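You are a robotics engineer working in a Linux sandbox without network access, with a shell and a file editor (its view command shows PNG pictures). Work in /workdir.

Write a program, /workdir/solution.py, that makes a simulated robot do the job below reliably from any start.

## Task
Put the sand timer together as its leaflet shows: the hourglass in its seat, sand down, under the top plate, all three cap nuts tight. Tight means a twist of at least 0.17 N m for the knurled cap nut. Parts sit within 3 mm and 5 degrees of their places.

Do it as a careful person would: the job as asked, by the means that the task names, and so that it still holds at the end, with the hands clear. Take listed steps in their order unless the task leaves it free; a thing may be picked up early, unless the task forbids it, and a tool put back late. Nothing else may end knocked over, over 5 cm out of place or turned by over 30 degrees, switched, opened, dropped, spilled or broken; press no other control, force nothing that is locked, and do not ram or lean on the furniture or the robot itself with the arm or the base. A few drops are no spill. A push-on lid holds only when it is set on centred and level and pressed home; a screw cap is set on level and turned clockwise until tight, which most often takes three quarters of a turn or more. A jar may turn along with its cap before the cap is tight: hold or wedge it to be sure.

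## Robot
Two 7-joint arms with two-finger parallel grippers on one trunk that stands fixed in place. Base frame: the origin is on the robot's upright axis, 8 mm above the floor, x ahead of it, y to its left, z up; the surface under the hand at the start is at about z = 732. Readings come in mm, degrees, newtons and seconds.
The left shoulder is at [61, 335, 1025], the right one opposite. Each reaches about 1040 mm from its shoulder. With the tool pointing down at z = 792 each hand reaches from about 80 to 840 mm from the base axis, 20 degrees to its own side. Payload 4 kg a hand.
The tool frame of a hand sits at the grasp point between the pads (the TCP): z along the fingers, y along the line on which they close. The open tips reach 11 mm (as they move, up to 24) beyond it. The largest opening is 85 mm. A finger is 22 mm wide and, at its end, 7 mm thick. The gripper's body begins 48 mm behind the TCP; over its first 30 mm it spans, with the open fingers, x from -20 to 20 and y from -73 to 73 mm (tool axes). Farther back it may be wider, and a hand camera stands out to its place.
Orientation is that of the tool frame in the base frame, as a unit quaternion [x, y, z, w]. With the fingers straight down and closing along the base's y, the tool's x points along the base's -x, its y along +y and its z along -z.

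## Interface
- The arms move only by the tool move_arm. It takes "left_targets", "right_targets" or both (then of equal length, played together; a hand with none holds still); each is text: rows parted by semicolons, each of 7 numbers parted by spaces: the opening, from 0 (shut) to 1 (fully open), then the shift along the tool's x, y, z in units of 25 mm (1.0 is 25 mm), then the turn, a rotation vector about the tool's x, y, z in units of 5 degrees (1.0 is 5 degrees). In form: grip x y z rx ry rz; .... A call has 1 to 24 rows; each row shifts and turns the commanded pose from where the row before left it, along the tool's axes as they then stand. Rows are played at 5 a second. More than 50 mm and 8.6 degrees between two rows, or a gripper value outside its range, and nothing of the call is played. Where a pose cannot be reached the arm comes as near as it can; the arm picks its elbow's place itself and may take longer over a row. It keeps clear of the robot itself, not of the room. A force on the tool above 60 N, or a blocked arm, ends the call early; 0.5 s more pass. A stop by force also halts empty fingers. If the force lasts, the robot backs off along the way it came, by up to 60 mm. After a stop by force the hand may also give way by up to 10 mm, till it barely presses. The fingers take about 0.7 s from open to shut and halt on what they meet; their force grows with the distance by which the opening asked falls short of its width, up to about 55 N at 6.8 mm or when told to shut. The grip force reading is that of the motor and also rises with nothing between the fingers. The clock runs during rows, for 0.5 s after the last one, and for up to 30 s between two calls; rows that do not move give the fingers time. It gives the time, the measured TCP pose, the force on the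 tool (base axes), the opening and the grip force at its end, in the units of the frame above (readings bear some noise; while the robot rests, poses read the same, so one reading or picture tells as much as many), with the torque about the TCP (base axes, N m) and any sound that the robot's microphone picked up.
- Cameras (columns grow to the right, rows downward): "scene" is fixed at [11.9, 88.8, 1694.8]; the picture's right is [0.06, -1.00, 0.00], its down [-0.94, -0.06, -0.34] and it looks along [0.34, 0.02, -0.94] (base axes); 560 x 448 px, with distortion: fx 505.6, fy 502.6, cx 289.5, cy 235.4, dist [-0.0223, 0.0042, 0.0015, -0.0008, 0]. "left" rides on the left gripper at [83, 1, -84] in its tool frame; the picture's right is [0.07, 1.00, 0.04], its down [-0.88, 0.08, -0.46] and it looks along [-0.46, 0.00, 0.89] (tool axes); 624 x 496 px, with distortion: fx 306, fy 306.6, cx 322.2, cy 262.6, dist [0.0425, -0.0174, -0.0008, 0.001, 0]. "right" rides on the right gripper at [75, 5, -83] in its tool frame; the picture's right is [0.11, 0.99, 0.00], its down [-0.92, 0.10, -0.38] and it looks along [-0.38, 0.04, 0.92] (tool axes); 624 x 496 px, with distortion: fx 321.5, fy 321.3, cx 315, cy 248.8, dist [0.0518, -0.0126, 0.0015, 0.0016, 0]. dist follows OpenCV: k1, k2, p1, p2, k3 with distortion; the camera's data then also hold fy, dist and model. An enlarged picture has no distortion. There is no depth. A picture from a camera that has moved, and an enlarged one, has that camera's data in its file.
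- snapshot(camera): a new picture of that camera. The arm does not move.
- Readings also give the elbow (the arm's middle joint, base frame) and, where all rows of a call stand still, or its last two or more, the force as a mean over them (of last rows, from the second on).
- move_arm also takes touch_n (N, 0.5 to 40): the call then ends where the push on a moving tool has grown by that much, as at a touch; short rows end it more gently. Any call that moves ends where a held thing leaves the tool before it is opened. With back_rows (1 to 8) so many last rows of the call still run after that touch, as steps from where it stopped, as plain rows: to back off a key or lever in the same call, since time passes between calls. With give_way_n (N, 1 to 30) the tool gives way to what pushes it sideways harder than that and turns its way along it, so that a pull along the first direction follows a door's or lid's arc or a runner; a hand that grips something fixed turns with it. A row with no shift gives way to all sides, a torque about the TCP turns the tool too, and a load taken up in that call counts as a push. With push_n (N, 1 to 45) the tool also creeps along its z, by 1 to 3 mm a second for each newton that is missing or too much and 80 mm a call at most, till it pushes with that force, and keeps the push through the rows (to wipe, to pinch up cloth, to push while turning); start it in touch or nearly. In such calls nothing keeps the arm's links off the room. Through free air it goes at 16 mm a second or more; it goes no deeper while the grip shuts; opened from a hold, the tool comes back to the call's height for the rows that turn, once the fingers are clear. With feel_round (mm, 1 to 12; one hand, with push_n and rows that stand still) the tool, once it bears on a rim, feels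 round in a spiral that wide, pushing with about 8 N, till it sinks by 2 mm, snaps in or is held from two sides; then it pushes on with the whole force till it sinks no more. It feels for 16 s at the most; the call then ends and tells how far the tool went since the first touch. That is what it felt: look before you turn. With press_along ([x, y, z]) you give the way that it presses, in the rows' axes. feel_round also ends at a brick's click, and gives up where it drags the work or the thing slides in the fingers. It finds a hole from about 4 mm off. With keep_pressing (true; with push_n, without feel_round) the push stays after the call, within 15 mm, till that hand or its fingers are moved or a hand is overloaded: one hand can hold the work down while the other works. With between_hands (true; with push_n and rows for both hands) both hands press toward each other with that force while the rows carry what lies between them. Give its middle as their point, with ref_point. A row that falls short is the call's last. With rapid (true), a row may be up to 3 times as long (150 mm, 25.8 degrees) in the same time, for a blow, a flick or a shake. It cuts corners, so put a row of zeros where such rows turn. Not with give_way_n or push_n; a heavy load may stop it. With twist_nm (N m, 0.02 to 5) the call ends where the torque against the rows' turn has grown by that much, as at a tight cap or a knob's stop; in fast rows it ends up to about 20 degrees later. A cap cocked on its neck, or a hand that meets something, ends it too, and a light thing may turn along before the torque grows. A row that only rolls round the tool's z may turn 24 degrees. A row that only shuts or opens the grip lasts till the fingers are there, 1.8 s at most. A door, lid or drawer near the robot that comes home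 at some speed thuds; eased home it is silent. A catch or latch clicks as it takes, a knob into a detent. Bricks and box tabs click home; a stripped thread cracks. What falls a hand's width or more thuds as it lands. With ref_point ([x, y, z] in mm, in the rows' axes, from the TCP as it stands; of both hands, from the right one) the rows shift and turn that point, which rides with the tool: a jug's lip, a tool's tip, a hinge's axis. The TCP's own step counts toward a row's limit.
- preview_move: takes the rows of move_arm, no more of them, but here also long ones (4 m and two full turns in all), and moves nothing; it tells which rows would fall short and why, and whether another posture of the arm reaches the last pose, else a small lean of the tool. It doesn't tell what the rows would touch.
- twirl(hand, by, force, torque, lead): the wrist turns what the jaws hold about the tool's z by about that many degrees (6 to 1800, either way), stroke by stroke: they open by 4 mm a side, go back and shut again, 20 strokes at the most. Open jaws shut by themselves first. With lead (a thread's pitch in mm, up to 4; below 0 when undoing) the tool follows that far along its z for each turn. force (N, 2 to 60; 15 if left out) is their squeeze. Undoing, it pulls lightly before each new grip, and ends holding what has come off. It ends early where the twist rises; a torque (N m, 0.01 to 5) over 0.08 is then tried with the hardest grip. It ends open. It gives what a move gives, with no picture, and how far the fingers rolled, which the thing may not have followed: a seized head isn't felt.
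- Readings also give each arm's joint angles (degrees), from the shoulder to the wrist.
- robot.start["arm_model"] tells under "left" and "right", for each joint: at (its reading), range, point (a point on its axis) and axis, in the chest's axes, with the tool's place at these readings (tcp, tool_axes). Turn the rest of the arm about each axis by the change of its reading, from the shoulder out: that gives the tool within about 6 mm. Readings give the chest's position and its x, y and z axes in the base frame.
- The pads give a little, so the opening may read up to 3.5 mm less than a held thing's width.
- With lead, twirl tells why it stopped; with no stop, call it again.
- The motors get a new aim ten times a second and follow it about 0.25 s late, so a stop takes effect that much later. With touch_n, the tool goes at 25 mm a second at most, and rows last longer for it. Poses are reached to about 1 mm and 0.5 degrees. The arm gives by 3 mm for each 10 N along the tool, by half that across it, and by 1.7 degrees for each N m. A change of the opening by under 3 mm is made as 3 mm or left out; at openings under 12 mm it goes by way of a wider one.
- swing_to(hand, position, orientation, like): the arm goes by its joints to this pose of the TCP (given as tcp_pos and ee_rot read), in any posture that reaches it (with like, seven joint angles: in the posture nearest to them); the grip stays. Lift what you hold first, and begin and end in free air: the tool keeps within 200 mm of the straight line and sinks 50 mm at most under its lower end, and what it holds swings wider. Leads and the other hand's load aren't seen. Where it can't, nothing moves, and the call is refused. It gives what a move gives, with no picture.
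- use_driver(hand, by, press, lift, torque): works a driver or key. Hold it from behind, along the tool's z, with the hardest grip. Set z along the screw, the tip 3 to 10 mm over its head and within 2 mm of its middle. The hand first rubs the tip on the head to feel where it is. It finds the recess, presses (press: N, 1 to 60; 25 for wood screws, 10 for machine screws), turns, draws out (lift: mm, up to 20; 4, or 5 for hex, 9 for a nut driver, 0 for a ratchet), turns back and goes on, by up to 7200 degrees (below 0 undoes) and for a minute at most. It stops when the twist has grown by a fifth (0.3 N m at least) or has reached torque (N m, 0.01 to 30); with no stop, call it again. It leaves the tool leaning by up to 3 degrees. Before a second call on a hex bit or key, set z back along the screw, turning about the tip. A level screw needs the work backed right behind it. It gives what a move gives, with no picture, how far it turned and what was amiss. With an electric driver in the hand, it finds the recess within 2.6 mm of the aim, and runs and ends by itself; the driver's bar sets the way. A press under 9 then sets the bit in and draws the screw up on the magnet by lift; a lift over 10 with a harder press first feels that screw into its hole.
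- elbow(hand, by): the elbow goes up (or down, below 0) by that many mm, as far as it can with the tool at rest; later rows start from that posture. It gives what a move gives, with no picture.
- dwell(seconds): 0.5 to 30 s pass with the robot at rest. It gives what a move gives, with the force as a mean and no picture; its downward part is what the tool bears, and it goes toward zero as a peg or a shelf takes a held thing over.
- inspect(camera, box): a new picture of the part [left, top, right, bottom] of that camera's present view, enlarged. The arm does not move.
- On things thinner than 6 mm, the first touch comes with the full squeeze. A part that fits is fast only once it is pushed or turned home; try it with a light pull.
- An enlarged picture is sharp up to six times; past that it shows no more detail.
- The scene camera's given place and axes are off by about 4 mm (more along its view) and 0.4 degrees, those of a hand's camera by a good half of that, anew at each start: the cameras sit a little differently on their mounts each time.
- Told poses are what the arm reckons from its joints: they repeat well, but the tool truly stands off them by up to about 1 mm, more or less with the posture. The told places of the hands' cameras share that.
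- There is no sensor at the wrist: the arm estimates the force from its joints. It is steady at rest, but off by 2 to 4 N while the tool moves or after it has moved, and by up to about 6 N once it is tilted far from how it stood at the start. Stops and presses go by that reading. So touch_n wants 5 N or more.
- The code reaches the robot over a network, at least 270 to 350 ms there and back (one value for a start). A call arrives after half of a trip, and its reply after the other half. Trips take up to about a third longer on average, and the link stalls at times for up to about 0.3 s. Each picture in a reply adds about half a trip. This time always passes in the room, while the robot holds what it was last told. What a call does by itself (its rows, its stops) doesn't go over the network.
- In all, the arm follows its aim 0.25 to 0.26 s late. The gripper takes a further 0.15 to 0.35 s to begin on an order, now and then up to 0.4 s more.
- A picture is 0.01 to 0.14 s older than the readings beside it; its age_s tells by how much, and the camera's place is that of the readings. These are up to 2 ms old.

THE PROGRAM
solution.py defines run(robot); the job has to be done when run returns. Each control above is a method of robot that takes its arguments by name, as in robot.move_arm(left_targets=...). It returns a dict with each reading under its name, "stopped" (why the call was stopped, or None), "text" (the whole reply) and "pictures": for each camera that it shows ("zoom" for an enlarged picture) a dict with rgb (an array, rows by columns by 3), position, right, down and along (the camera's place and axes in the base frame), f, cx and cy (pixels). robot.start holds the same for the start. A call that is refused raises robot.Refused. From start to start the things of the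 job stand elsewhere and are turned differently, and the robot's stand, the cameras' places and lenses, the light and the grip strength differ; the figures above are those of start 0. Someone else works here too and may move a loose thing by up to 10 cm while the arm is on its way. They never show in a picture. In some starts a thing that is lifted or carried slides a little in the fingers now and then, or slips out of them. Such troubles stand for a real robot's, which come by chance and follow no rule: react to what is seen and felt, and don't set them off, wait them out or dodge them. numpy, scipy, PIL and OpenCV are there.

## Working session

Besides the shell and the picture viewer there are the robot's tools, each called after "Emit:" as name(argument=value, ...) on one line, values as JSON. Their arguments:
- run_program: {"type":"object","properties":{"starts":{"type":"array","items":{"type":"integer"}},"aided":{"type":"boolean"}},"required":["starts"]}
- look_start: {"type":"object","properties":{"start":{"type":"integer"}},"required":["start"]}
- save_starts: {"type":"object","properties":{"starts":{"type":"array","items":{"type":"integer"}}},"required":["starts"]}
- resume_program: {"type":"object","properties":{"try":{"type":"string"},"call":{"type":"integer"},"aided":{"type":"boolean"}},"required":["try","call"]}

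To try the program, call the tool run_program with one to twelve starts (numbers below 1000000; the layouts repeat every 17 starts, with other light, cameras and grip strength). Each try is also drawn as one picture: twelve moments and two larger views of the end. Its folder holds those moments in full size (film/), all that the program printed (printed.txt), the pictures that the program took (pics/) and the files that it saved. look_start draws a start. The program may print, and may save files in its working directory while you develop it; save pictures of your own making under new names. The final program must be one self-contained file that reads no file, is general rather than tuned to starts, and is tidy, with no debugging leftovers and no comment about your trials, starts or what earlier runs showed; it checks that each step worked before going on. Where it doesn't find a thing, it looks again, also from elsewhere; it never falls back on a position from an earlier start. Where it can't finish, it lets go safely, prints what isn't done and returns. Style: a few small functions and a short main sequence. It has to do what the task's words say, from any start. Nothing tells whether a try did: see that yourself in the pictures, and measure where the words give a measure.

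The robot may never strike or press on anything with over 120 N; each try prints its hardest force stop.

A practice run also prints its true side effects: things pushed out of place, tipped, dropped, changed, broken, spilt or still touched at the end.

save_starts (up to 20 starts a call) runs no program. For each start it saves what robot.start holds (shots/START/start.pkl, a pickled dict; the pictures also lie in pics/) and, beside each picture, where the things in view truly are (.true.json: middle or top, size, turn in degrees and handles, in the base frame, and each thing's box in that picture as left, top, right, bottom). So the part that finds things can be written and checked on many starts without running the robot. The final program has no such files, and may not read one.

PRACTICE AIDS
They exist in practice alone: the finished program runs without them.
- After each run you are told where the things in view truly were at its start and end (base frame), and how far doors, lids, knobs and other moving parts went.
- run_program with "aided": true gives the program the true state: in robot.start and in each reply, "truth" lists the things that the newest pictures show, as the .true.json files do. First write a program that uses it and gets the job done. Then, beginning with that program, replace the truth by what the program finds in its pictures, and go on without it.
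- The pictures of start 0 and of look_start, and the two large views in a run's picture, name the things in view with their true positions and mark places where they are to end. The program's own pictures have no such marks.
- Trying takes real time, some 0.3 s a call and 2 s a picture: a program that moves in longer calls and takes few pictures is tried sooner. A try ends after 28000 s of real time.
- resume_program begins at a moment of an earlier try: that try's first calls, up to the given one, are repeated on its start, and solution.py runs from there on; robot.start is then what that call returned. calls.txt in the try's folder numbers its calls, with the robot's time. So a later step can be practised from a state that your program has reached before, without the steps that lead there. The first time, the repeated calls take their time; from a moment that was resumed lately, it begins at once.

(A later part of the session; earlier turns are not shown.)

Emit:
run_program(starts=[3,0,1])

```text
start 3: the program ran to its end; ended at 383 s after 218 calls; force stops 0; side effects: none; picture: runs/015_start3/film.png
truly, at the start (base frame, mm): sand timer frame middle [474.0, -15.0, 819.0], turned 21.0 degrees; hourglass middle [448.0, -194.0, 805.0], turned 98.0 degrees; three-armed top plate middle [491.0, 138.0, 746.0], turned 75.0 degrees; knurled cap nut middle [330.0, 22.0, 748.0], turned 158.0 degrees; knurled cap nut middle [362.0, -51.0, 748.0], turned -88.0 degrees; knurled cap nut middle [345.0, -150.0, 748.0], turned -140.0 degrees; business card box middle [493.0, 408.0, 748.0], turned 17.0 degrees; leaflet middle [734.0, -47.0, 872.0], turned -92.0 degrees; yellow video plug middle [435.0, -321.0, 746.0], turned -79.0 degrees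; demo reel box middle [335.0, 404.0, 747.0], turned 26.0 degrees; yellow video plug middle [486.0, -390.0, 746.0], turned -67.0 degrees; red mailer right inner wall middle [506.0, 527.0, 741.0], turned to 0.0 degrees (shut 90.0, open 0.0); yellow video lead middle [349.0, -394.0, 744.0]; white sound plug middle [474.0, -451.0, 745.0], turned -102.0 degrees; red mailer right wall top middle [493.0, 559.0, 741.0], turned to 0.0 degrees (shut 90.0, open 0.0); red mailer right front ear middle [393.0, 565.0, 741.0], turned to -0.0 degrees (shut 90.0, open 0.0)
truly, at the end (base frame, mm): sand timer frame middle [506.0, 19.0, 819.0], turned -52.0 degrees; hourglass middle [506.0, 19.0, 817.0], turned 18.0 degrees; three-armed top plate middle [512.0, 24.0, 885.0], turned -53.0 degrees; knurled cap nut middle [330.0, 22.0, 748.0], turned 158.0 degrees; knurled cap nut middle [511.0, -21.0, 904.0], turned 89.0 degrees; knurled cap nut middle [345.0, -150.0, 748.0], turned -140.0 degrees; white sound lead middle [368.0, -496.0, 742.0]; white sound plug middle [474.0, -451.0, 745.0], turned -102.0 degrees; demo reel box middle [335.0, 404.0, 747.0], turned 26.0 degrees; yellow video lead middle [349.0, -394.0, 744.0]; white sound plug middle [496.0, -577.0, 745.0], turned -114.0 degrees; red mailer right outer wall middle [479.0, 591.0, 741.0], turned to -0.0 degrees (shut 90.0, open 0.0); business card box middle [493.0, 408.0, 748.0], turned 17.0 degrees; yellow video plug middle [486.0, -390.0, 746.0], turned -67.0 degrees; yellow video plug middle [435.0, -321.0, 746.0], turned -79.0 degrees; red mailer middle [427.0, 714.0, 741.0], turned -67.0 degrees
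truly, parts that move: red mailer right inner wall turns from 90 (shut) to 0 (open) degrees: 0 at the start, 0 to 0 on the way, 0 at the end; red mailer right wall top turns from 90 (shut) to 0 (open) degrees: 0 at the start, 0 to 0 on the way, 0 at the end; red mailer right front ear turns from 90 (shut) to 0 (open) degrees: -0 at the start, -0 to -0 on the way, -0 at the end; red mailer right outer wall turns from 90 (shut) to 0 (open) degrees: -0 at the start, -0 to -0 on the way, -0 at the end; red mailer right back ear turns from 90 (shut) to 0 (open) degrees: 0 at the start, 0 to 0 on the way, 0 at the end; red mailer front wall turns from 90 (shut) to 0 (open) degrees: 0 at the start, 0 to 0 on the way, 0 at the end; red mailer left front ear turns from 90 (shut) to 0 (open) degrees: -0 at the start, -0 to -0 on the way, -0 at the end
Trouble: the frame is not where it was expected.
Trouble: the cap nut is not where it was expected.
Trouble: there is no clear way to the cap nut.
Trouble: there is no clear way to the cap nut.
Not done: start nut 1, start nut 2, start nut 3, tighten nut 1, tighten nut 2, tighten nut 3.

start 0: the program ran to its end; ended at 547 s after 313 calls; force stops 0; side effects: none; picture: runs/015_start0/film.png
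truly, at the start (base frame, mm): sand timer frame middle [385.0, 70.0, 817.0], turned -161.0 degrees; hourglass middle [403.0, -112.0, 801.0], turned 152.0 degrees; three-armed top plate middle [328.0, 326.0, 738.0], turned -3.0 degrees; knurled cap nut middle [447.0, 162.0, 740.0], turned 44.0 degrees; knurled cap nut middle [265.0, 10.0, 740.0], turned -154.0 degrees; knurled cap nut middle [327.0, 186.0, 740.0], turned 13.0 degrees; business card box middle [461.0, 472.0, 739.0], turned -24.0 degrees; red mailer right lid wing middle [498.0, 604.0, 733.0], turned to 0.0 degrees (shut 90.0, open 0.0); demo reel box middle [316.0, 452.0, 756.0], turned 6.0 degrees; red mailer right back ear middle [408.0, 619.0, 733.0], turned to 0.0 degrees (shut 90.0, open 0.0); red mailer tuck flap middle [611.0, 689.0, 733.0], turned to -0.0 degrees (shut 90.0, open 0.0); red mailer lid middle [529.0, 713.0, 733.0], turned to -0.0 degrees (shut 90.0, open 0.0); leaflet middle [725.0, 161.0, 864.0], turned -90.0 degrees; red mailer right outer wall middle [319.0, 634.0, 733.0], turned to -0.0 degrees (shut 90.0, open 0.0); red mailer back wall middle [443.0, 737.0, 733.0], turned to -0.0 degrees (shut 90.0, open 0.0); leaflet middle [759.0, 781.0, 864.0], turned -86.0 degrees
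truly, at the end (base frame, mm): sand timer frame middle [402.0, 61.0, 817.0], turned 136.0 degrees; hourglass middle [402.0, 62.0, 815.0], turned 152.0 degrees; three-armed top plate middle [411.0, 60.0, 887.0], turned -104.0 degrees; knurled cap nut middle [390.0, 102.0, 906.0], turned -137.0 degrees; knurled cap nut middle [444.0, 51.0, 906.0], turned 176.0 degrees; knurled cap nut middle [372.0, 31.0, 906.0], turned 178.0 degrees; demo reel box middle [316.0, 452.0, 756.0], turned 6.0 degrees; business card box middle [461.0, 472.0, 739.0], turned -24.0 degrees; white sound lead middle [403.0, -419.0, 734.0]; red mailer right inner wall middle [300.0, 567.0, 733.0], turned to 0.0 degrees (shut 90.0, open 0.0); red mailer right back ear middle [408.0, 619.0, 733.0], turned to 0.0 degrees (shut 90.0, open 0.0); white sound plug middle [509.0, -507.0, 737.0], turned -131.0 degrees; red mailer right wall top middle [309.0, 600.0, 733.0], turned to 0.0 degrees (shut 90.0, open 0.0); red mailer right outer wall middle [319.0, 634.0, 733.0], turned to -0.0 degrees (shut 90.0, open 0.0); red mailer right lid wing middle [498.0, 604.0, 733.0], turned to 0.0 degrees (shut 90.0, open 0.0); yellow video plug middle [494.0, -333.0, 737.0], turned -94.0 degrees
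truly, parts that move: red mailer right lid wing turns from 90 (shut) to 0 (open) degrees: 0 at the start, 0 to 0 on the way, 0 at the end; red mailer right back ear turns from 90 (shut) to 0 (open) degrees: 0 at the start, 0 to 0 on the way, 0 at the end; red mailer tuck flap turns from 90 (shut) to 0 (open) degrees: -0 at the start, -0 to -0 on the way, -0 at the end; red mailer lid turns from 90 (shut) to 0 (open) degrees: -0 at the start, -0 to -0 on the way, -0 at the end; red mailer right outer wall turns from 90 (shut) to 0 (open) degrees: -0 at the start, -0 to -0 on the way, -0 at the end; red mailer back wall turns from 90 (shut) to 0 (open) degrees: -0 at the start, -0 to -0 on the way, -0 at the end; red mailer right front ear turns from 90 (shut) to 0 (open) degrees: -0 at the start, -0 to -0 on the way, -0 at the end; red mailer right inner wall turns from 90 (shut) to 0 (open) degrees: 0 at the start, 0 to 0 on the way, 0 at the end
Trouble: the frame is not where it was expected.
Trouble: the cap nut is not where it was expected.
Trouble: there is no clear way to the cap nut.
Trouble: there is no clear way to the cap nut.
Not done: start nut 3, tighten nut 1, tighten nut 2, tighten nut 3.

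start 1: the program ran to its end; ended at 387 s after 218 calls; force stops 0; side effects: none; picture: runs/015_start1/film.png
truly, at the start (base frame, mm): sand timer frame middle [485.0, -51.0, 808.0], turned -90.0 degrees; hourglass middle [628.0, -76.0, 794.0], turned 174.0 degrees; three-armed top plate middle [393.0, 46.0, 737.0], turned 122.0 degrees; knurled cap nut middle [618.0, 87.0, 739.0], turned 113.0 degrees; knurled cap nut middle [356.0, -38.0, 739.0], turned -122.0 degrees; knurled cap nut middle [397.0, -203.0, 739.0], turned 157.0 degrees; business card box middle [485.0, 342.0, 739.0], turned 37.0 degrees; demo reel box middle [338.0, 330.0, 740.0], turned 43.0 degrees; yellow video plug middle [614.0, -435.0, 737.0], turned -73.0 degrees; yellow video lead middle [491.0, -482.0, 734.0]; red mailer right inner wall middle [451.0, 448.0, 733.0], turned to 0.0 degrees (shut 90.0, open 0.0); yellow video plug middle [596.0, -471.0, 737.0], turned -73.0 degrees; white sound plug middle [585.0, -507.0, 737.0], turned -50.0 degrees; red mailer right wall top middle [441.0, 481.0, 733.0], turned to 0.0 degrees (shut 90.0, open 0.0); leaflet middle [821.0, -30.0, 864.0], turned -78.0 degrees; red mailer right outer wall middle [430.0, 515.0, 733.0], turned to -0.0 degrees (shut 90.0, open 0.0)
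truly, at the end (base frame, mm): sand timer frame middle [526.0, -14.0, 808.0], turned 180.0 degrees; hourglass middle [526.0, -14.0, 806.0], turned 150.0 degrees; three-armed top plate middle [519.0, -10.0, 871.0], turned 60.0 degrees; knurled cap nut middle [618.0, 87.0, 739.0], turned 113.0 degrees; knurled cap nut middle [356.0, -38.0, 739.0], turned -122.0 degrees; knurled cap nut middle [526.0, -52.0, 889.0], turned 81.0 degrees; red mailer right front ear middle [342.0, 496.0, 733.0], turned to -0.0 degrees (shut 90.0, open 0.0); red mailer right outer wall middle [430.0, 515.0, 733.0], turned to -0.0 degrees (shut 90.0, open 0.0); red mailer right wall top middle [441.0, 481.0, 733.0], turned to 0.0 degrees (shut 90.0, open 0.0); red mailer right inner wall middle [451.0, 448.0, 733.0], turned to 0.0 degrees (shut 90.0, open 0.0); yellow video lead middle [491.0, -482.0, 734.0]; white sound lead middle [510.0, -606.0, 734.0]; demo reel box middle [338.0, 330.0, 740.0], turned 43.0 degrees; business card box middle [485.0, 342.0, 739.0], turned 37.0 degrees; white sound plug middle [585.0, -507.0, 737.0], turned -50.0 degrees; yellow video plug middle [596.0, -471.0, 737.0], turned -73.0 degrees
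truly, parts that move: red mailer right inner wall turns from 90 (shut) to 0 (open) degrees: 0 at the start, 0 to 0 on the way, 0 at the end; red mailer right wall top turns from 90 (shut) to 0 (open) degrees: 0 at the start, 0 to 0 on the way, 0 at the end; red mailer right outer wall turns from 90 (shut) to 0 (open) degrees: -0 at the start, -0 to -0 on the way, -0 at the end; red mailer right front ear turns from 90 (shut) to 0 (open) degrees: -0 at the start, -0 to -0 on the way, -0 at the end; red mailer right back ear turns from 90 (shut) to 0 (open) degrees: 0 at the start, 0 to 0 on the way, 0 at the end; red mailer front wall turns from 90 (shut) to 0 (open) degrees: 0 at the start, 0 to 0 on the way, 0 at the end; red mailer back wall turns from 90 (shut) to 0 (open) degrees: -0 at the start, -0 to -0 on the way, -0 at the end
Trouble: the frame is not where it was expected.
Trouble: the cap nut is not where it was expected.
Trouble: there is no clear way to the cap nut.
Trouble: there is no clear way to the cap nut.
Not done: start nut 1, start nut 2, start nut 3, tighten nut 1, tighten nut 2, tighten nut 3.
```

```bash
cd /workdir; grep -v "inspect$\|snapshot$" runs/015_start3/log.txt | sed 's/ ez [0-9.]*//; s/  */ /g' | sed -n '12,150p' | grep -v "travel" | cut -c1-170
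```

```text
 FIT frame 8 q0.95 d [-1.2 -1.68 2.48] [ 0. 0. -0.39] at [474.53 -15.41 742.48] 113.6 s0.992
 CAL q0.97 [474.55 -15.77 742.38] -8.7 s0.994 [-0.92 -0.42 -1.23] [ 0.02 -0.17 0.09]
 FIT hourglass 8 q0.99 d [0.89 0.87 0. ] [0. 0. 0.] at [ 448.39 -194.13 742.38] 0.0 s0.994
 FIT top plate 8 q1.00 d [-0.24 0.54 0. ] [0. 0. 2.49] at [499.46 135.24 742.38] 44.5 s0.994
 FIT cap nut 8 q1.00 d [-0.31 0.93 0. ] [0. 0. 0.] at [362.19 -51.57 742.38] 0.0 s0.994
 FIT cap nut 8 q1.00 d [ 0.39 -0.25 0. ] [0. 0. 0.] at [ 345.39 -150.25 742.38] 0.0 s0.994
 FIT cap nut 8 q1.00 d [0.86 1.04 0. ] [0. 0. 0.] at [330.86 21.04 742.38] 0.0 s0.994
 FIT frame 1 q0.96 d [-0.65 0.57 0. ] [0. 0. 0.3] at [473.99 -15.11 742.38] -8.3 s0.994
 FIT frame 1 q0.92 d [ 0.06 -0.57 0. ] [ 0. 0. -0.1] at [473.97 -15.69 742.38] -8.4 s0.994
 FIT frame 1 q0.94 d [ 0.48 -0.24 0. ] [ 0. 0. -1.17] at [474.41 -16. 742.38] -9.6 s0.994
 FIT frame 1 q0.96 d [0.31 0.21 0. ] [0. 0. 0.63] at [474.75 -15.84 742.38] -9.0 s0.994
 CAL q0.99 [474.01 -15.76 744.15] -8.6 s0.999 [-1.14 -2.06 -1.35] [-0.23 -0.11 0.05]
30 measure>jaws r t67 [455.5, -31.2, 989.5] h152.3 l0.2 F [0.1, 0.1, 0.4] w 0.0 34.8 q7 76.0
 FIT frame 1 q1.00 d [0.34 0.04 0. ] [ 0. 0. -0.08] at [474.35 -15.77 744.15] -8.7 s0.999
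33 measure>creep r t73 [509.1, -22.1, 938.0] h97.9 l-0.2 F [0.3, 0.2, 0.8] w 0.0 35.0 q7 31.1
34 measure>feel r t76 [510.1, -21.6, 922.6] h97.7 l-0.2 F [0.1, 0.2, 0.7] w 0.0 35.5 q7 30.4 stopped in row 16 (right hand): TOUCH 
35 measure r t78 [509.7, -22.2, 988.6] h97.7 l-0.1 F [0.0, 1.2, -1.4] w 0.0 35.3 q7 34.2
 FIT hourglass 1 q1.00 d [ 0.04 -0.09 0. ] [0. 0. 0.] at [ 448.32 -194.06 742.92] -165.0 s0.999
38 seat_hourglass>fetch>pick>creep r t84 [448.1, -194.0, 964.6] h15.1 l0.1 F [0.2, 1.5, -0.2] w 44.4 0.0 q7 -29.0
39 seat_hourglass>fetch>pick>creep r t86 [448.3, -193.8, 924.8] h15.1 l0.1 F [0.4, 1.0, 2.1] w 44.4 0.1 q7 -31.5
 FIT hourglass 1 q1.00 d [-0.4 -0.11 0. ] [0. 0. 0.] at [ 448.68 -193.84 742.92] -165.0 s0.999
41 seat_hourglass>fetch>pick>creep r t89 [448.5, -193.7, 904.6] h15.1 l0.0 F [-0.3, 1.8, 1.8] w 44.4 0.0 q7 -33.3
42 seat_hourglass>fetch>pick>creep r t90 [448.9, -194.3, 890.8] h15.1 l-0.1 F [0.0, -0.5, 0.3] w 44.4 0.1 q7 -34.1
43 seat_hourglass>fetch>pick>creep r t91 [448.6, -193.2, 885.3] h15.1 l-0.4 F [-0.7, -0.4, 0.2] w 44.4 0.0 q7 -35.1
44 seat_hourglass>fetch>pick>jaws r t93 [448.6, -193.2, 885.4] h15.1 l-0.4 F [-0.9, -0.5, 0.2] w 25.9 43.6 q7 -35.1
45 seat_hourglass>fetch>pick r t95 [448.5, -193.0, 935.4] h14.9 l-0.3 F [0.3, 1.5, -0.6] w 25.9 44.0 q7 -30.9
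 FIT hourglass held 1 q1.00 d [ 0.39 0.34 -0.72] [0.31 0. 0. ] at [ 0.53 -0.05 143.21] -165.1 s0.999
47 seat_hourglass r t97 [448.7, -194.4, 939.1] h6.8 l-0.6 F [0.7, 1.5, -1.3] w 25.9 44.1 q7 -36.5
 FIT frame 1 q0.99 d [-0.52 -1.47 0. ] [0. 0. 0.27] at [473.62 -17.14 742.92] -8.4 s0.999
 FIT hourglass held 1 q1.00 d [ 0.22 -0.21 -0.49] [-0.01 0.05 -0. ] at [ 0.31 -0.25 143.69] -173.3 s0.999
50 seat_hourglass>carry r t103 [473.4, -18.0, 936.8] h6.9 l-0.6 F [0.4, 1.2, 0.1] w 25.9 44.0 q7 -52.7
 FIT frame 1 q1.00 d [0.36 1.36 0. ] [ 0. 0. -0.27] at [474.18 -15.85 742.92] -8.7 s0.999
52 seat_hourglass>mount>look r t105 [473.3, -16.2, 925.0] h7.0 l-0.6 F [0.2, 0.2, -0.6] w 25.9 43.9 q7 -53.2
 FIT frame 1 q0.99 d [ 0.17 -0.08 0. ] [0. 0. 0.03] at [474.33 -15.95 742.92] -8.6 s0.999
 FIT hourglass held 1 q1.00 d [0.38 0.09 0.33] [-0.17 -0.11 0. ] at [ -0.08 -0.16 143.36] -173.1 s0.999
55 seat_hourglass>mount>sunk>creep r t107 [476.6, -20.1, 923.9] h6.9 l-0.4 F [0.3, 1.2, -1.5] w 25.9 44.2 q7 -53.0
56 seat_hourglass>mount>sunk>creep r t108 [475.3, -18.7, 916.1] h7.0 l-0.5 F [0.5, 1.5, 0.2] w 25.9 43.6 q7 -53.4
57 seat_hourglass>mount>sunk>creep r t109 [475.0, -20.0, 911.6] h6.4 l-0.4 F [-0.6, -0.5, -0.4] w 25.9 43.7 q7 -54.0
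58 seat_hourglass>mount>sunk>feel r t112 [475.1, -20.3, 902.7] h6.4 l-0.4 F [1.4, 1.6, 0.0] w 25.9 43.2 q7 -54.3 stopped in row 10 (right hand): TOUCH 
59 seat_hourglass>mount>look r t114 [476.3, -15.4, 924.4] h6.9 l-0.4 F [-0.6, 0.8, -2.0] w 25.9 43.7 q7 -52.9
 FIT frame 1 q0.99 d [-0.01 0.3 0. ] [0. 0. 0.03] at [474.37 -15.65 742.92] -8.6 s0.999
 FIT hourglass held 1 q1.00 d [-0.93 -0.11 -0.35] [ 0.22 0.38 -0. ] at [ 0.86 -0.28 143.65] -173.2 s0.999
62 seat_hourglass>mount>sunk>creep r t116 [474.9, -15.7, 923.4] h7.0 l-0.5 F [0.1, 0.9, 0.8] w 25.9 43.5 q7 -52.7
63 seat_hourglass>mount>sunk>creep r t117 [475.1, -15.9, 916.4] h7.0 l-0.6 F [0.2, 1.2, -0.1] w 25.9 43.8 q7 -52.9
64 seat_hourglass>mount>sunk>creep r t118 [475.6, -15.7, 912.1] h7.0 l-1.0 F [0.6, -0.3, -1.3] w 25.9 43.7 q7 -52.8
65 seat_hourglass>mount>sunk>feel r t121 [475.5, -15.1, 898.0] h7.0 l-1.0 F [0.1, -0.1, 0.3] w 25.9 44.1 q7 -53.3 stopped in row 13 (right hand): TOUCH 
66 seat_hourglass>mount r t123 [475.5, -15.1, 898.0] h7.0 l-1.0 F [0.1, -0.1, 0.4] w 25.9 44.2 q7 -53.3
67 seat_hourglass>mount>let_go>jaws r t125 [475.5, -15.1, 898.0] h7.0 l-1.0 F [0.0, -0.1, 0.3] w 36.8 0.1 q7 -53.3
68 seat_hourglass>mount>let_go r t126 [475.9, -15.3, 938.1] h7.0 l-1.0 F [0.9, 1.4, 0.0] w 36.8 0.1 q7 -51.4
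69 seat_hourglass>mount>let_go r t128 [476.2, -15.4, 938.1] h7.0 l-1.0 F [0.6, 1.5, -0.2] w 36.8 0.1 q7 -51.4
70 seat_hourglass>mount>let_go r t129 [475.4, -15.4, 988.4] h7.0 l-0.9 F [0.6, 1.2, -0.1] w 36.8 0.0 q7 -49.3
 FIT frame 1 q0.99 d [-0.36 -0.23 0. ] [0. 0. 0.15] at [473.98 -15.83 742.92] -8.5 s0.999
 FIT hourglass 1 q1.00 d [ 1.09 -0. 0. ] [ 0. 0. -0.] at [-1.05 -0.29 11.48] -173.0 s0.999
 FIT top plate 1 q0.91 d [-0.34 -0.26 0. ] [0. 0. 0.24] at [499.13 135.51 742.92] -75.3 s0.999
75 put_plate_on>fetch>pick>creep r t139 [510.1, 96.6, 867.8] h104.3 l-0.0 F [0.2, 3.0, 0.0] w 36.8 0.0 q7 34.6
76 put_plate_on>fetch>pick>creep r t141 [509.1, 96.9, 847.3] h104.3 l-0.1 F [0.6, 0.9, -1.1] w 36.8 0.0 q7 33.8
77 put_plate_on>fetch>pick>creep r t143 [510.0, 97.1, 809.4] h104.8 l0.4 F [-0.2, 1.0, 0.8] w 36.8 0.0 q7 33.4
 FIT top plate 1 q0.94 d [-0.71 -0.81 0. ] [0. 0. 0.12] at [498.16 135.99 742.92] -75.1 s0.999
79 put_plate_on>fetch>pick>creep r t146 [508.3, 97.5, 788.6] h104.8 l-0.2 F [-2.0, 0.5, 0.9] w 36.8 0.1 q7 32.5
80 put_plate_on>fetch>pick>creep r t147 [507.3, 97.7, 774.6] h104.8 l-0.1 F [1.7, 1.1, 1.3] w 36.8 0.1 q7 31.6
81 put_plate_on>fetch>pick>creep r t148 [508.3, 98.3, 769.3] h104.8 l-0.1 F [0.6, 0.0, 1.9] w 36.8 0.1 q7 31.7
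82 put_plate_on>fetch>pick>jaws r t150 [508.6, 97.8, 769.6] h104.8 l0.4 F [0.8, -0.2, 1.1] w 19.6 44.4 q7 31.9
83 put_plate_on>fetch>pick r t152 [509.2, 98.0, 819.5] h104.8 l0.4 F [-0.3, -0.3, 0.0] w 19.6 43.4 q7 33.7
 FIT top plate held 1 q0.98 d [ 0. 0.21 -1.28] [-0.1 -0.12 -0.14] at [39.4 -0.19 28.23] -75.3 s0.999
 FIT frame 1 q1.00 d [-0.77 -0.13 0. ] [ 0. 0. -0.08] at [473.2 -15.85 742.92] -8.5 s0.999
87 put_plate_on>mount>look r t158 [414.0, -90.1, 947.2] h51.3 l0.4 F [0.1, 1.6, 0.4] w 19.2 43.4 q7 -11.7
 FIT frame 1 q0.99 d [ 0.29 -0.22 0. ] [0. 0. 0.17] at [473.46 -16.1 742.92] -8.4 s0.999
 FIT top plate held 1 q1.00 d [0.19 0.2 0.36] [ 0.03 0.25 -0.06] at [39.21 0.02 27.87] -128.8 s0.999
90 put_plate_on>mount>sunk>creep r t163 [449.1, -47.7, 946.5] h51.3 l0.4 F [-0.8, 0.6, -1.3] w 19.2 44.1 q7 -13.0
91 put_plate_on>mount>sunk>creep r t164 [448.9, -46.9, 940.6] h51.8 l0.4 F [-0.2, 1.0, -1.2] w 19.2 43.6 q7 -12.9
92 put_plate_on>mount>sunk>creep r t165 [449.0, -47.0, 935.7] h51.8 l0.4 F [-0.3, 0.7, 0.4] w 19.2 43.7 q7 -13.2
93 put_plate_on>mount>sunk>feel r t170 [449.2, -46.5, 908.1] h51.8 l0.4 F [1.1, 0.8, 0.3] w 19.2 44.2 q7 -14.4 stopped in row 23 (right hand): TOUCH 
94 put_plate_on>mount r t172 [449.3, -46.4, 908.1] h51.8 l0.4 F [1.3, 1.1, 0.0] w 19.2 43.4 q7 -14.4
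95 put_plate_on>mount>let_go>jaws r t174 [449.3, -46.4, 908.0] h51.8 l-0.1 F [-0.1, 1.1, 0.2] w 30.0 0.0 q7 -14.2
96 put_plate_on>mount>let_go r t176 [449.5, -47.3, 948.7] h51.7 l-0.0 F [0.5, 1.3, -0.8] w 30.0 0.0 q7 -11.7
97 put_plate_on>mount>let_go r t177 [449.3, -47.3, 948.2] h51.8 l-0.1 F [0.5, 1.3, -0.8] w 30.0 0.1 q7 -11.7
98 put_plate_on>mount>let_go r t178 [448.9, -47.2, 988.4] h51.8 l-0.1 F [2.1, 1.4, 0.0] w 30.0 0.0 q7 -9.5
 FIT frame 1 q1.00 d [0.3 0.71 0. ] [0. 0. 0.16] at [473.86 -15.45 742.92] -8.2 s0.999
 FIT top plate 1 q1.00 d [-0.05 -0.1 0. ] [ 0. 0. -0.01] at [ -0.06 0.09 137.31] -128.2 s0.999
 FIT cap nut 1 q1.00 d [-0.15 -0.15 0. ] [0. 0. 0.] at [361.97 -51.58 742.92] -45.0 s0.999
103 start_nut>fetch>pick>creep r t189 [360.6, -50.8, 870.5] h135.0 l0.2 F [0.1, 1.6, 0.5] w 37.9 0.1 q7 43.5
104 start_nut>fetch>pick>creep r t190 [360.1, -50.8, 851.5] h135.0 l0.2 F [1.5, 0.3, 1.5] w 37.9 0.1 q7 42.0
105 start_nut>fetch>pick>creep r t193 [362.1, -51.0, 808.6] h134.9 l-0.3 F [2.0, 1.3, -0.3] w 37.9 0.1 q7 38.1
 FIT cap nut 1 q1.00 d [-0.64 0.18 0. ] [0. 0. 0.] at [361.65 -51. 742.92] -45.0 s0.999
107 start_nut>fetch>pick>creep r t195 [361.2, -51.4, 789.8] h135.3 l0.1 F [-0.1, 1.2, 0.3] w 37.9 0.1 q7 36.9
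108 start_nut>fetch>pick>creep r t196 [361.8, -51.2, 775.2] h134.8 l0.2 F [0.3, 0.9, 0.8] w 37.9 0.1 q7 35.8
109 start_nut>fetch>pick>creep r t198 [362.0, -51.2, 769.2] h134.8 l-0.3 F [1.7, 0.1, -0.3] w 37.9 0.1 q7 34.0
110 start_nut>fetch>pick>jaws r t200 [361.7, -50.8, 769.3] h134.9 l-0.1 F [0.9, 1.7, 1.1] w 20.8 43.5 q7 34.2
111 start_nut>fetch>pick r t202 [361.9, -51.1, 819.9] h134.8 l-0.2 F [-0.2, 1.6, 0.5] w 20.8 43.6 q7 39.0
 FIT cap nut held 1 q1.00 d [-1.01 0.01 0. ] [-0. -0. -0.] at [ 0.97 -0.14 26.38] -45.0 s0.999
 FIT frame 1 q1.00 d [ 0.56 -0.15 0. ] [ 0. 0. -0.13] at [474.39 -15.67 742.92] -8.3 s0.999
115 start_nut>mount>look r t207 [514.5, -21.1, 947.6] h131.3 l-0.1 F [-0.7, 0.6, -0.1] w 20.8 43.2 q7 63.8
 FIT frame 1 q1.00 d [-0.31 0.09 0. ] [ 0. 0. -0.13] at [474.09 -15.54 742.92] -8.5 s0.999
 FIT cap nut held 1 q1.00 d [ 0.52 0.13 -0. ] [-0. -0. -0.] at [ 0.45 -0.01 26.38] -48.5 s0.999
118 start_nut>mount>sunk>creep r t209 [516.2, -18.6, 945.4] h131.5 l-0.1 F [-0.1, 1.1, 0.1] w 20.8 43.4 q7 63.9
119 start_nut>mount>sunk>creep r t210 [517.5, -19.4, 940.0] h131.5 l-0.2 F [-0.2, 1.4, 1.3] w 20.8 43.1 q7 63.6
120 start_nut>mount>sunk>creep r t212 [516.2, -18.4, 934.5] h131.5 l-0.1 F [-0.1, 1.1, -1.0] w 20.8 44.1 q7 63.5
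121 start_nut>mount>sunk>feel r t214 [516.6, -18.1, 928.5] h131.5 l-0.1 F [0.4, -0.4, 1.5] w 20.8 43.3 q7 63.3 stopped in row 7 (right hand): TOUCH t
122 start_nut>mount>look r t215 [513.2, -21.7, 950.6] h131.5 l-0.1 F [-0.2, 0.1, -0.7] w 20.8 43.3 q7 64.1
 FIT frame 1 q1.00 d [-0.02 -0.13 0. ] [0. 0. 0.06] at [474.06 -15.66 742.92] -8.4 s0.999
 FIT cap nut held 1 q1.00 d [2.14 0.08 0. ] [-0. -0. -0.] at [-1.68 0.08 29.4 ] -48.4 s0.999
125 start_nut>mount>sunk>creep r t217 [512.1, -20.0, 948.1] h131.5 l-0.2 F [-0.2, 0.7, -1.8] w 20.8 43.9 q7 63.6
126 start_nut>mount>sunk>creep r t219 [512.1, -20.3, 943.0] h131.5 l-0.1 F [1.1, -0.3, -0.9] w 20.8 44.2 q7 63.6
127 start_nut>mount>sunk>creep r t220 [512.3, -20.0, 936.9] h131.5 l-0.1 F [-1.3, 0.5, 0.7] w 20.8 43.3 q7 63.3
128 start_nut>mount>sunk>feel r t223 [513.0, -20.8, 926.1] h131.5 l-0.3 F [1.0, 0.7, -0.2] w 20.8 43.9 q7 63.0 stopped in row 12 (right hand): TOUCH 
129 start_nut>mount r t229 [513.0, -22.1, 925.6] h-41.4 l-0.1 F [0.3, 1.9, -3.3] w 20.8 43.6 q7 -90.6
130 start_nut>mount r t230 [512.6, -21.5, 925.6] h-48.6 l-0.2 F [1.5, 0.0, -1.9] w 20.8 43.6 q7 -96.8
131 start_nut>mount>let_go>jaws r t231 [512.5, -21.7, 925.4] h-48.5 l-0.2 F [1.5, -0.2, 1.1] w 31.6 0.2 q7 -96.7
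132 start_nut>mount>let_go r t234 [512.4, -21.9, 966.8] h-48.5 l-0.2 F [1.1, 0.4, 0.1] w 31.6 0.1 q7 -95.4
133 start_nut>mount>let_go r t235 [512.3, -22.1, 966.3] h-48.5 l-0.2 F [1.3, 0.5, 0.1] w 31.6 0.2 q7 -95.4
134 start_nut>mount>let_go r t236 [512.1, -22.9, 987.8] h-48.5 l-0.2 F [-0.5, 1.7, -1.2] w 31.6 0.0 q7 -94.7
 FIT frame 1 q0.04 d [-1.85 1.25 0. ] [ 0. 0. -0.88] at [472.41 -14.16 742.92] -9.3 s0.999
PRINT Trouble: the frame is not where it was expected.
136 make_safe>let_go>jaws r t238 [512.2, -22.7, 988.0] h-48.5 l-0.2 F [-0.1, 0.8, -0.6] w 42.4 0.0 q7 -94.7
137 make_safe>let_go r t239 [512.2, -22.7, 988.0] h-48.5 l-0.2 F [0.1, 0.7, -0.6] w 42.4 0.0 q7 -94.7
139 make_safe>let_go>jaws l t245 [379.7, 520.3, 1080.9] h60.3 l0.0 F [0.4, 0.1, -1.2] w 85.2 0.1 q7 -29.4
140 make_safe>let_go l t246 [379.8, 520.2, 1080.9] h60.3 l0.0 F [0.5, 0.1, -1.3] w 85.2 0.0 q7 -29.4
```

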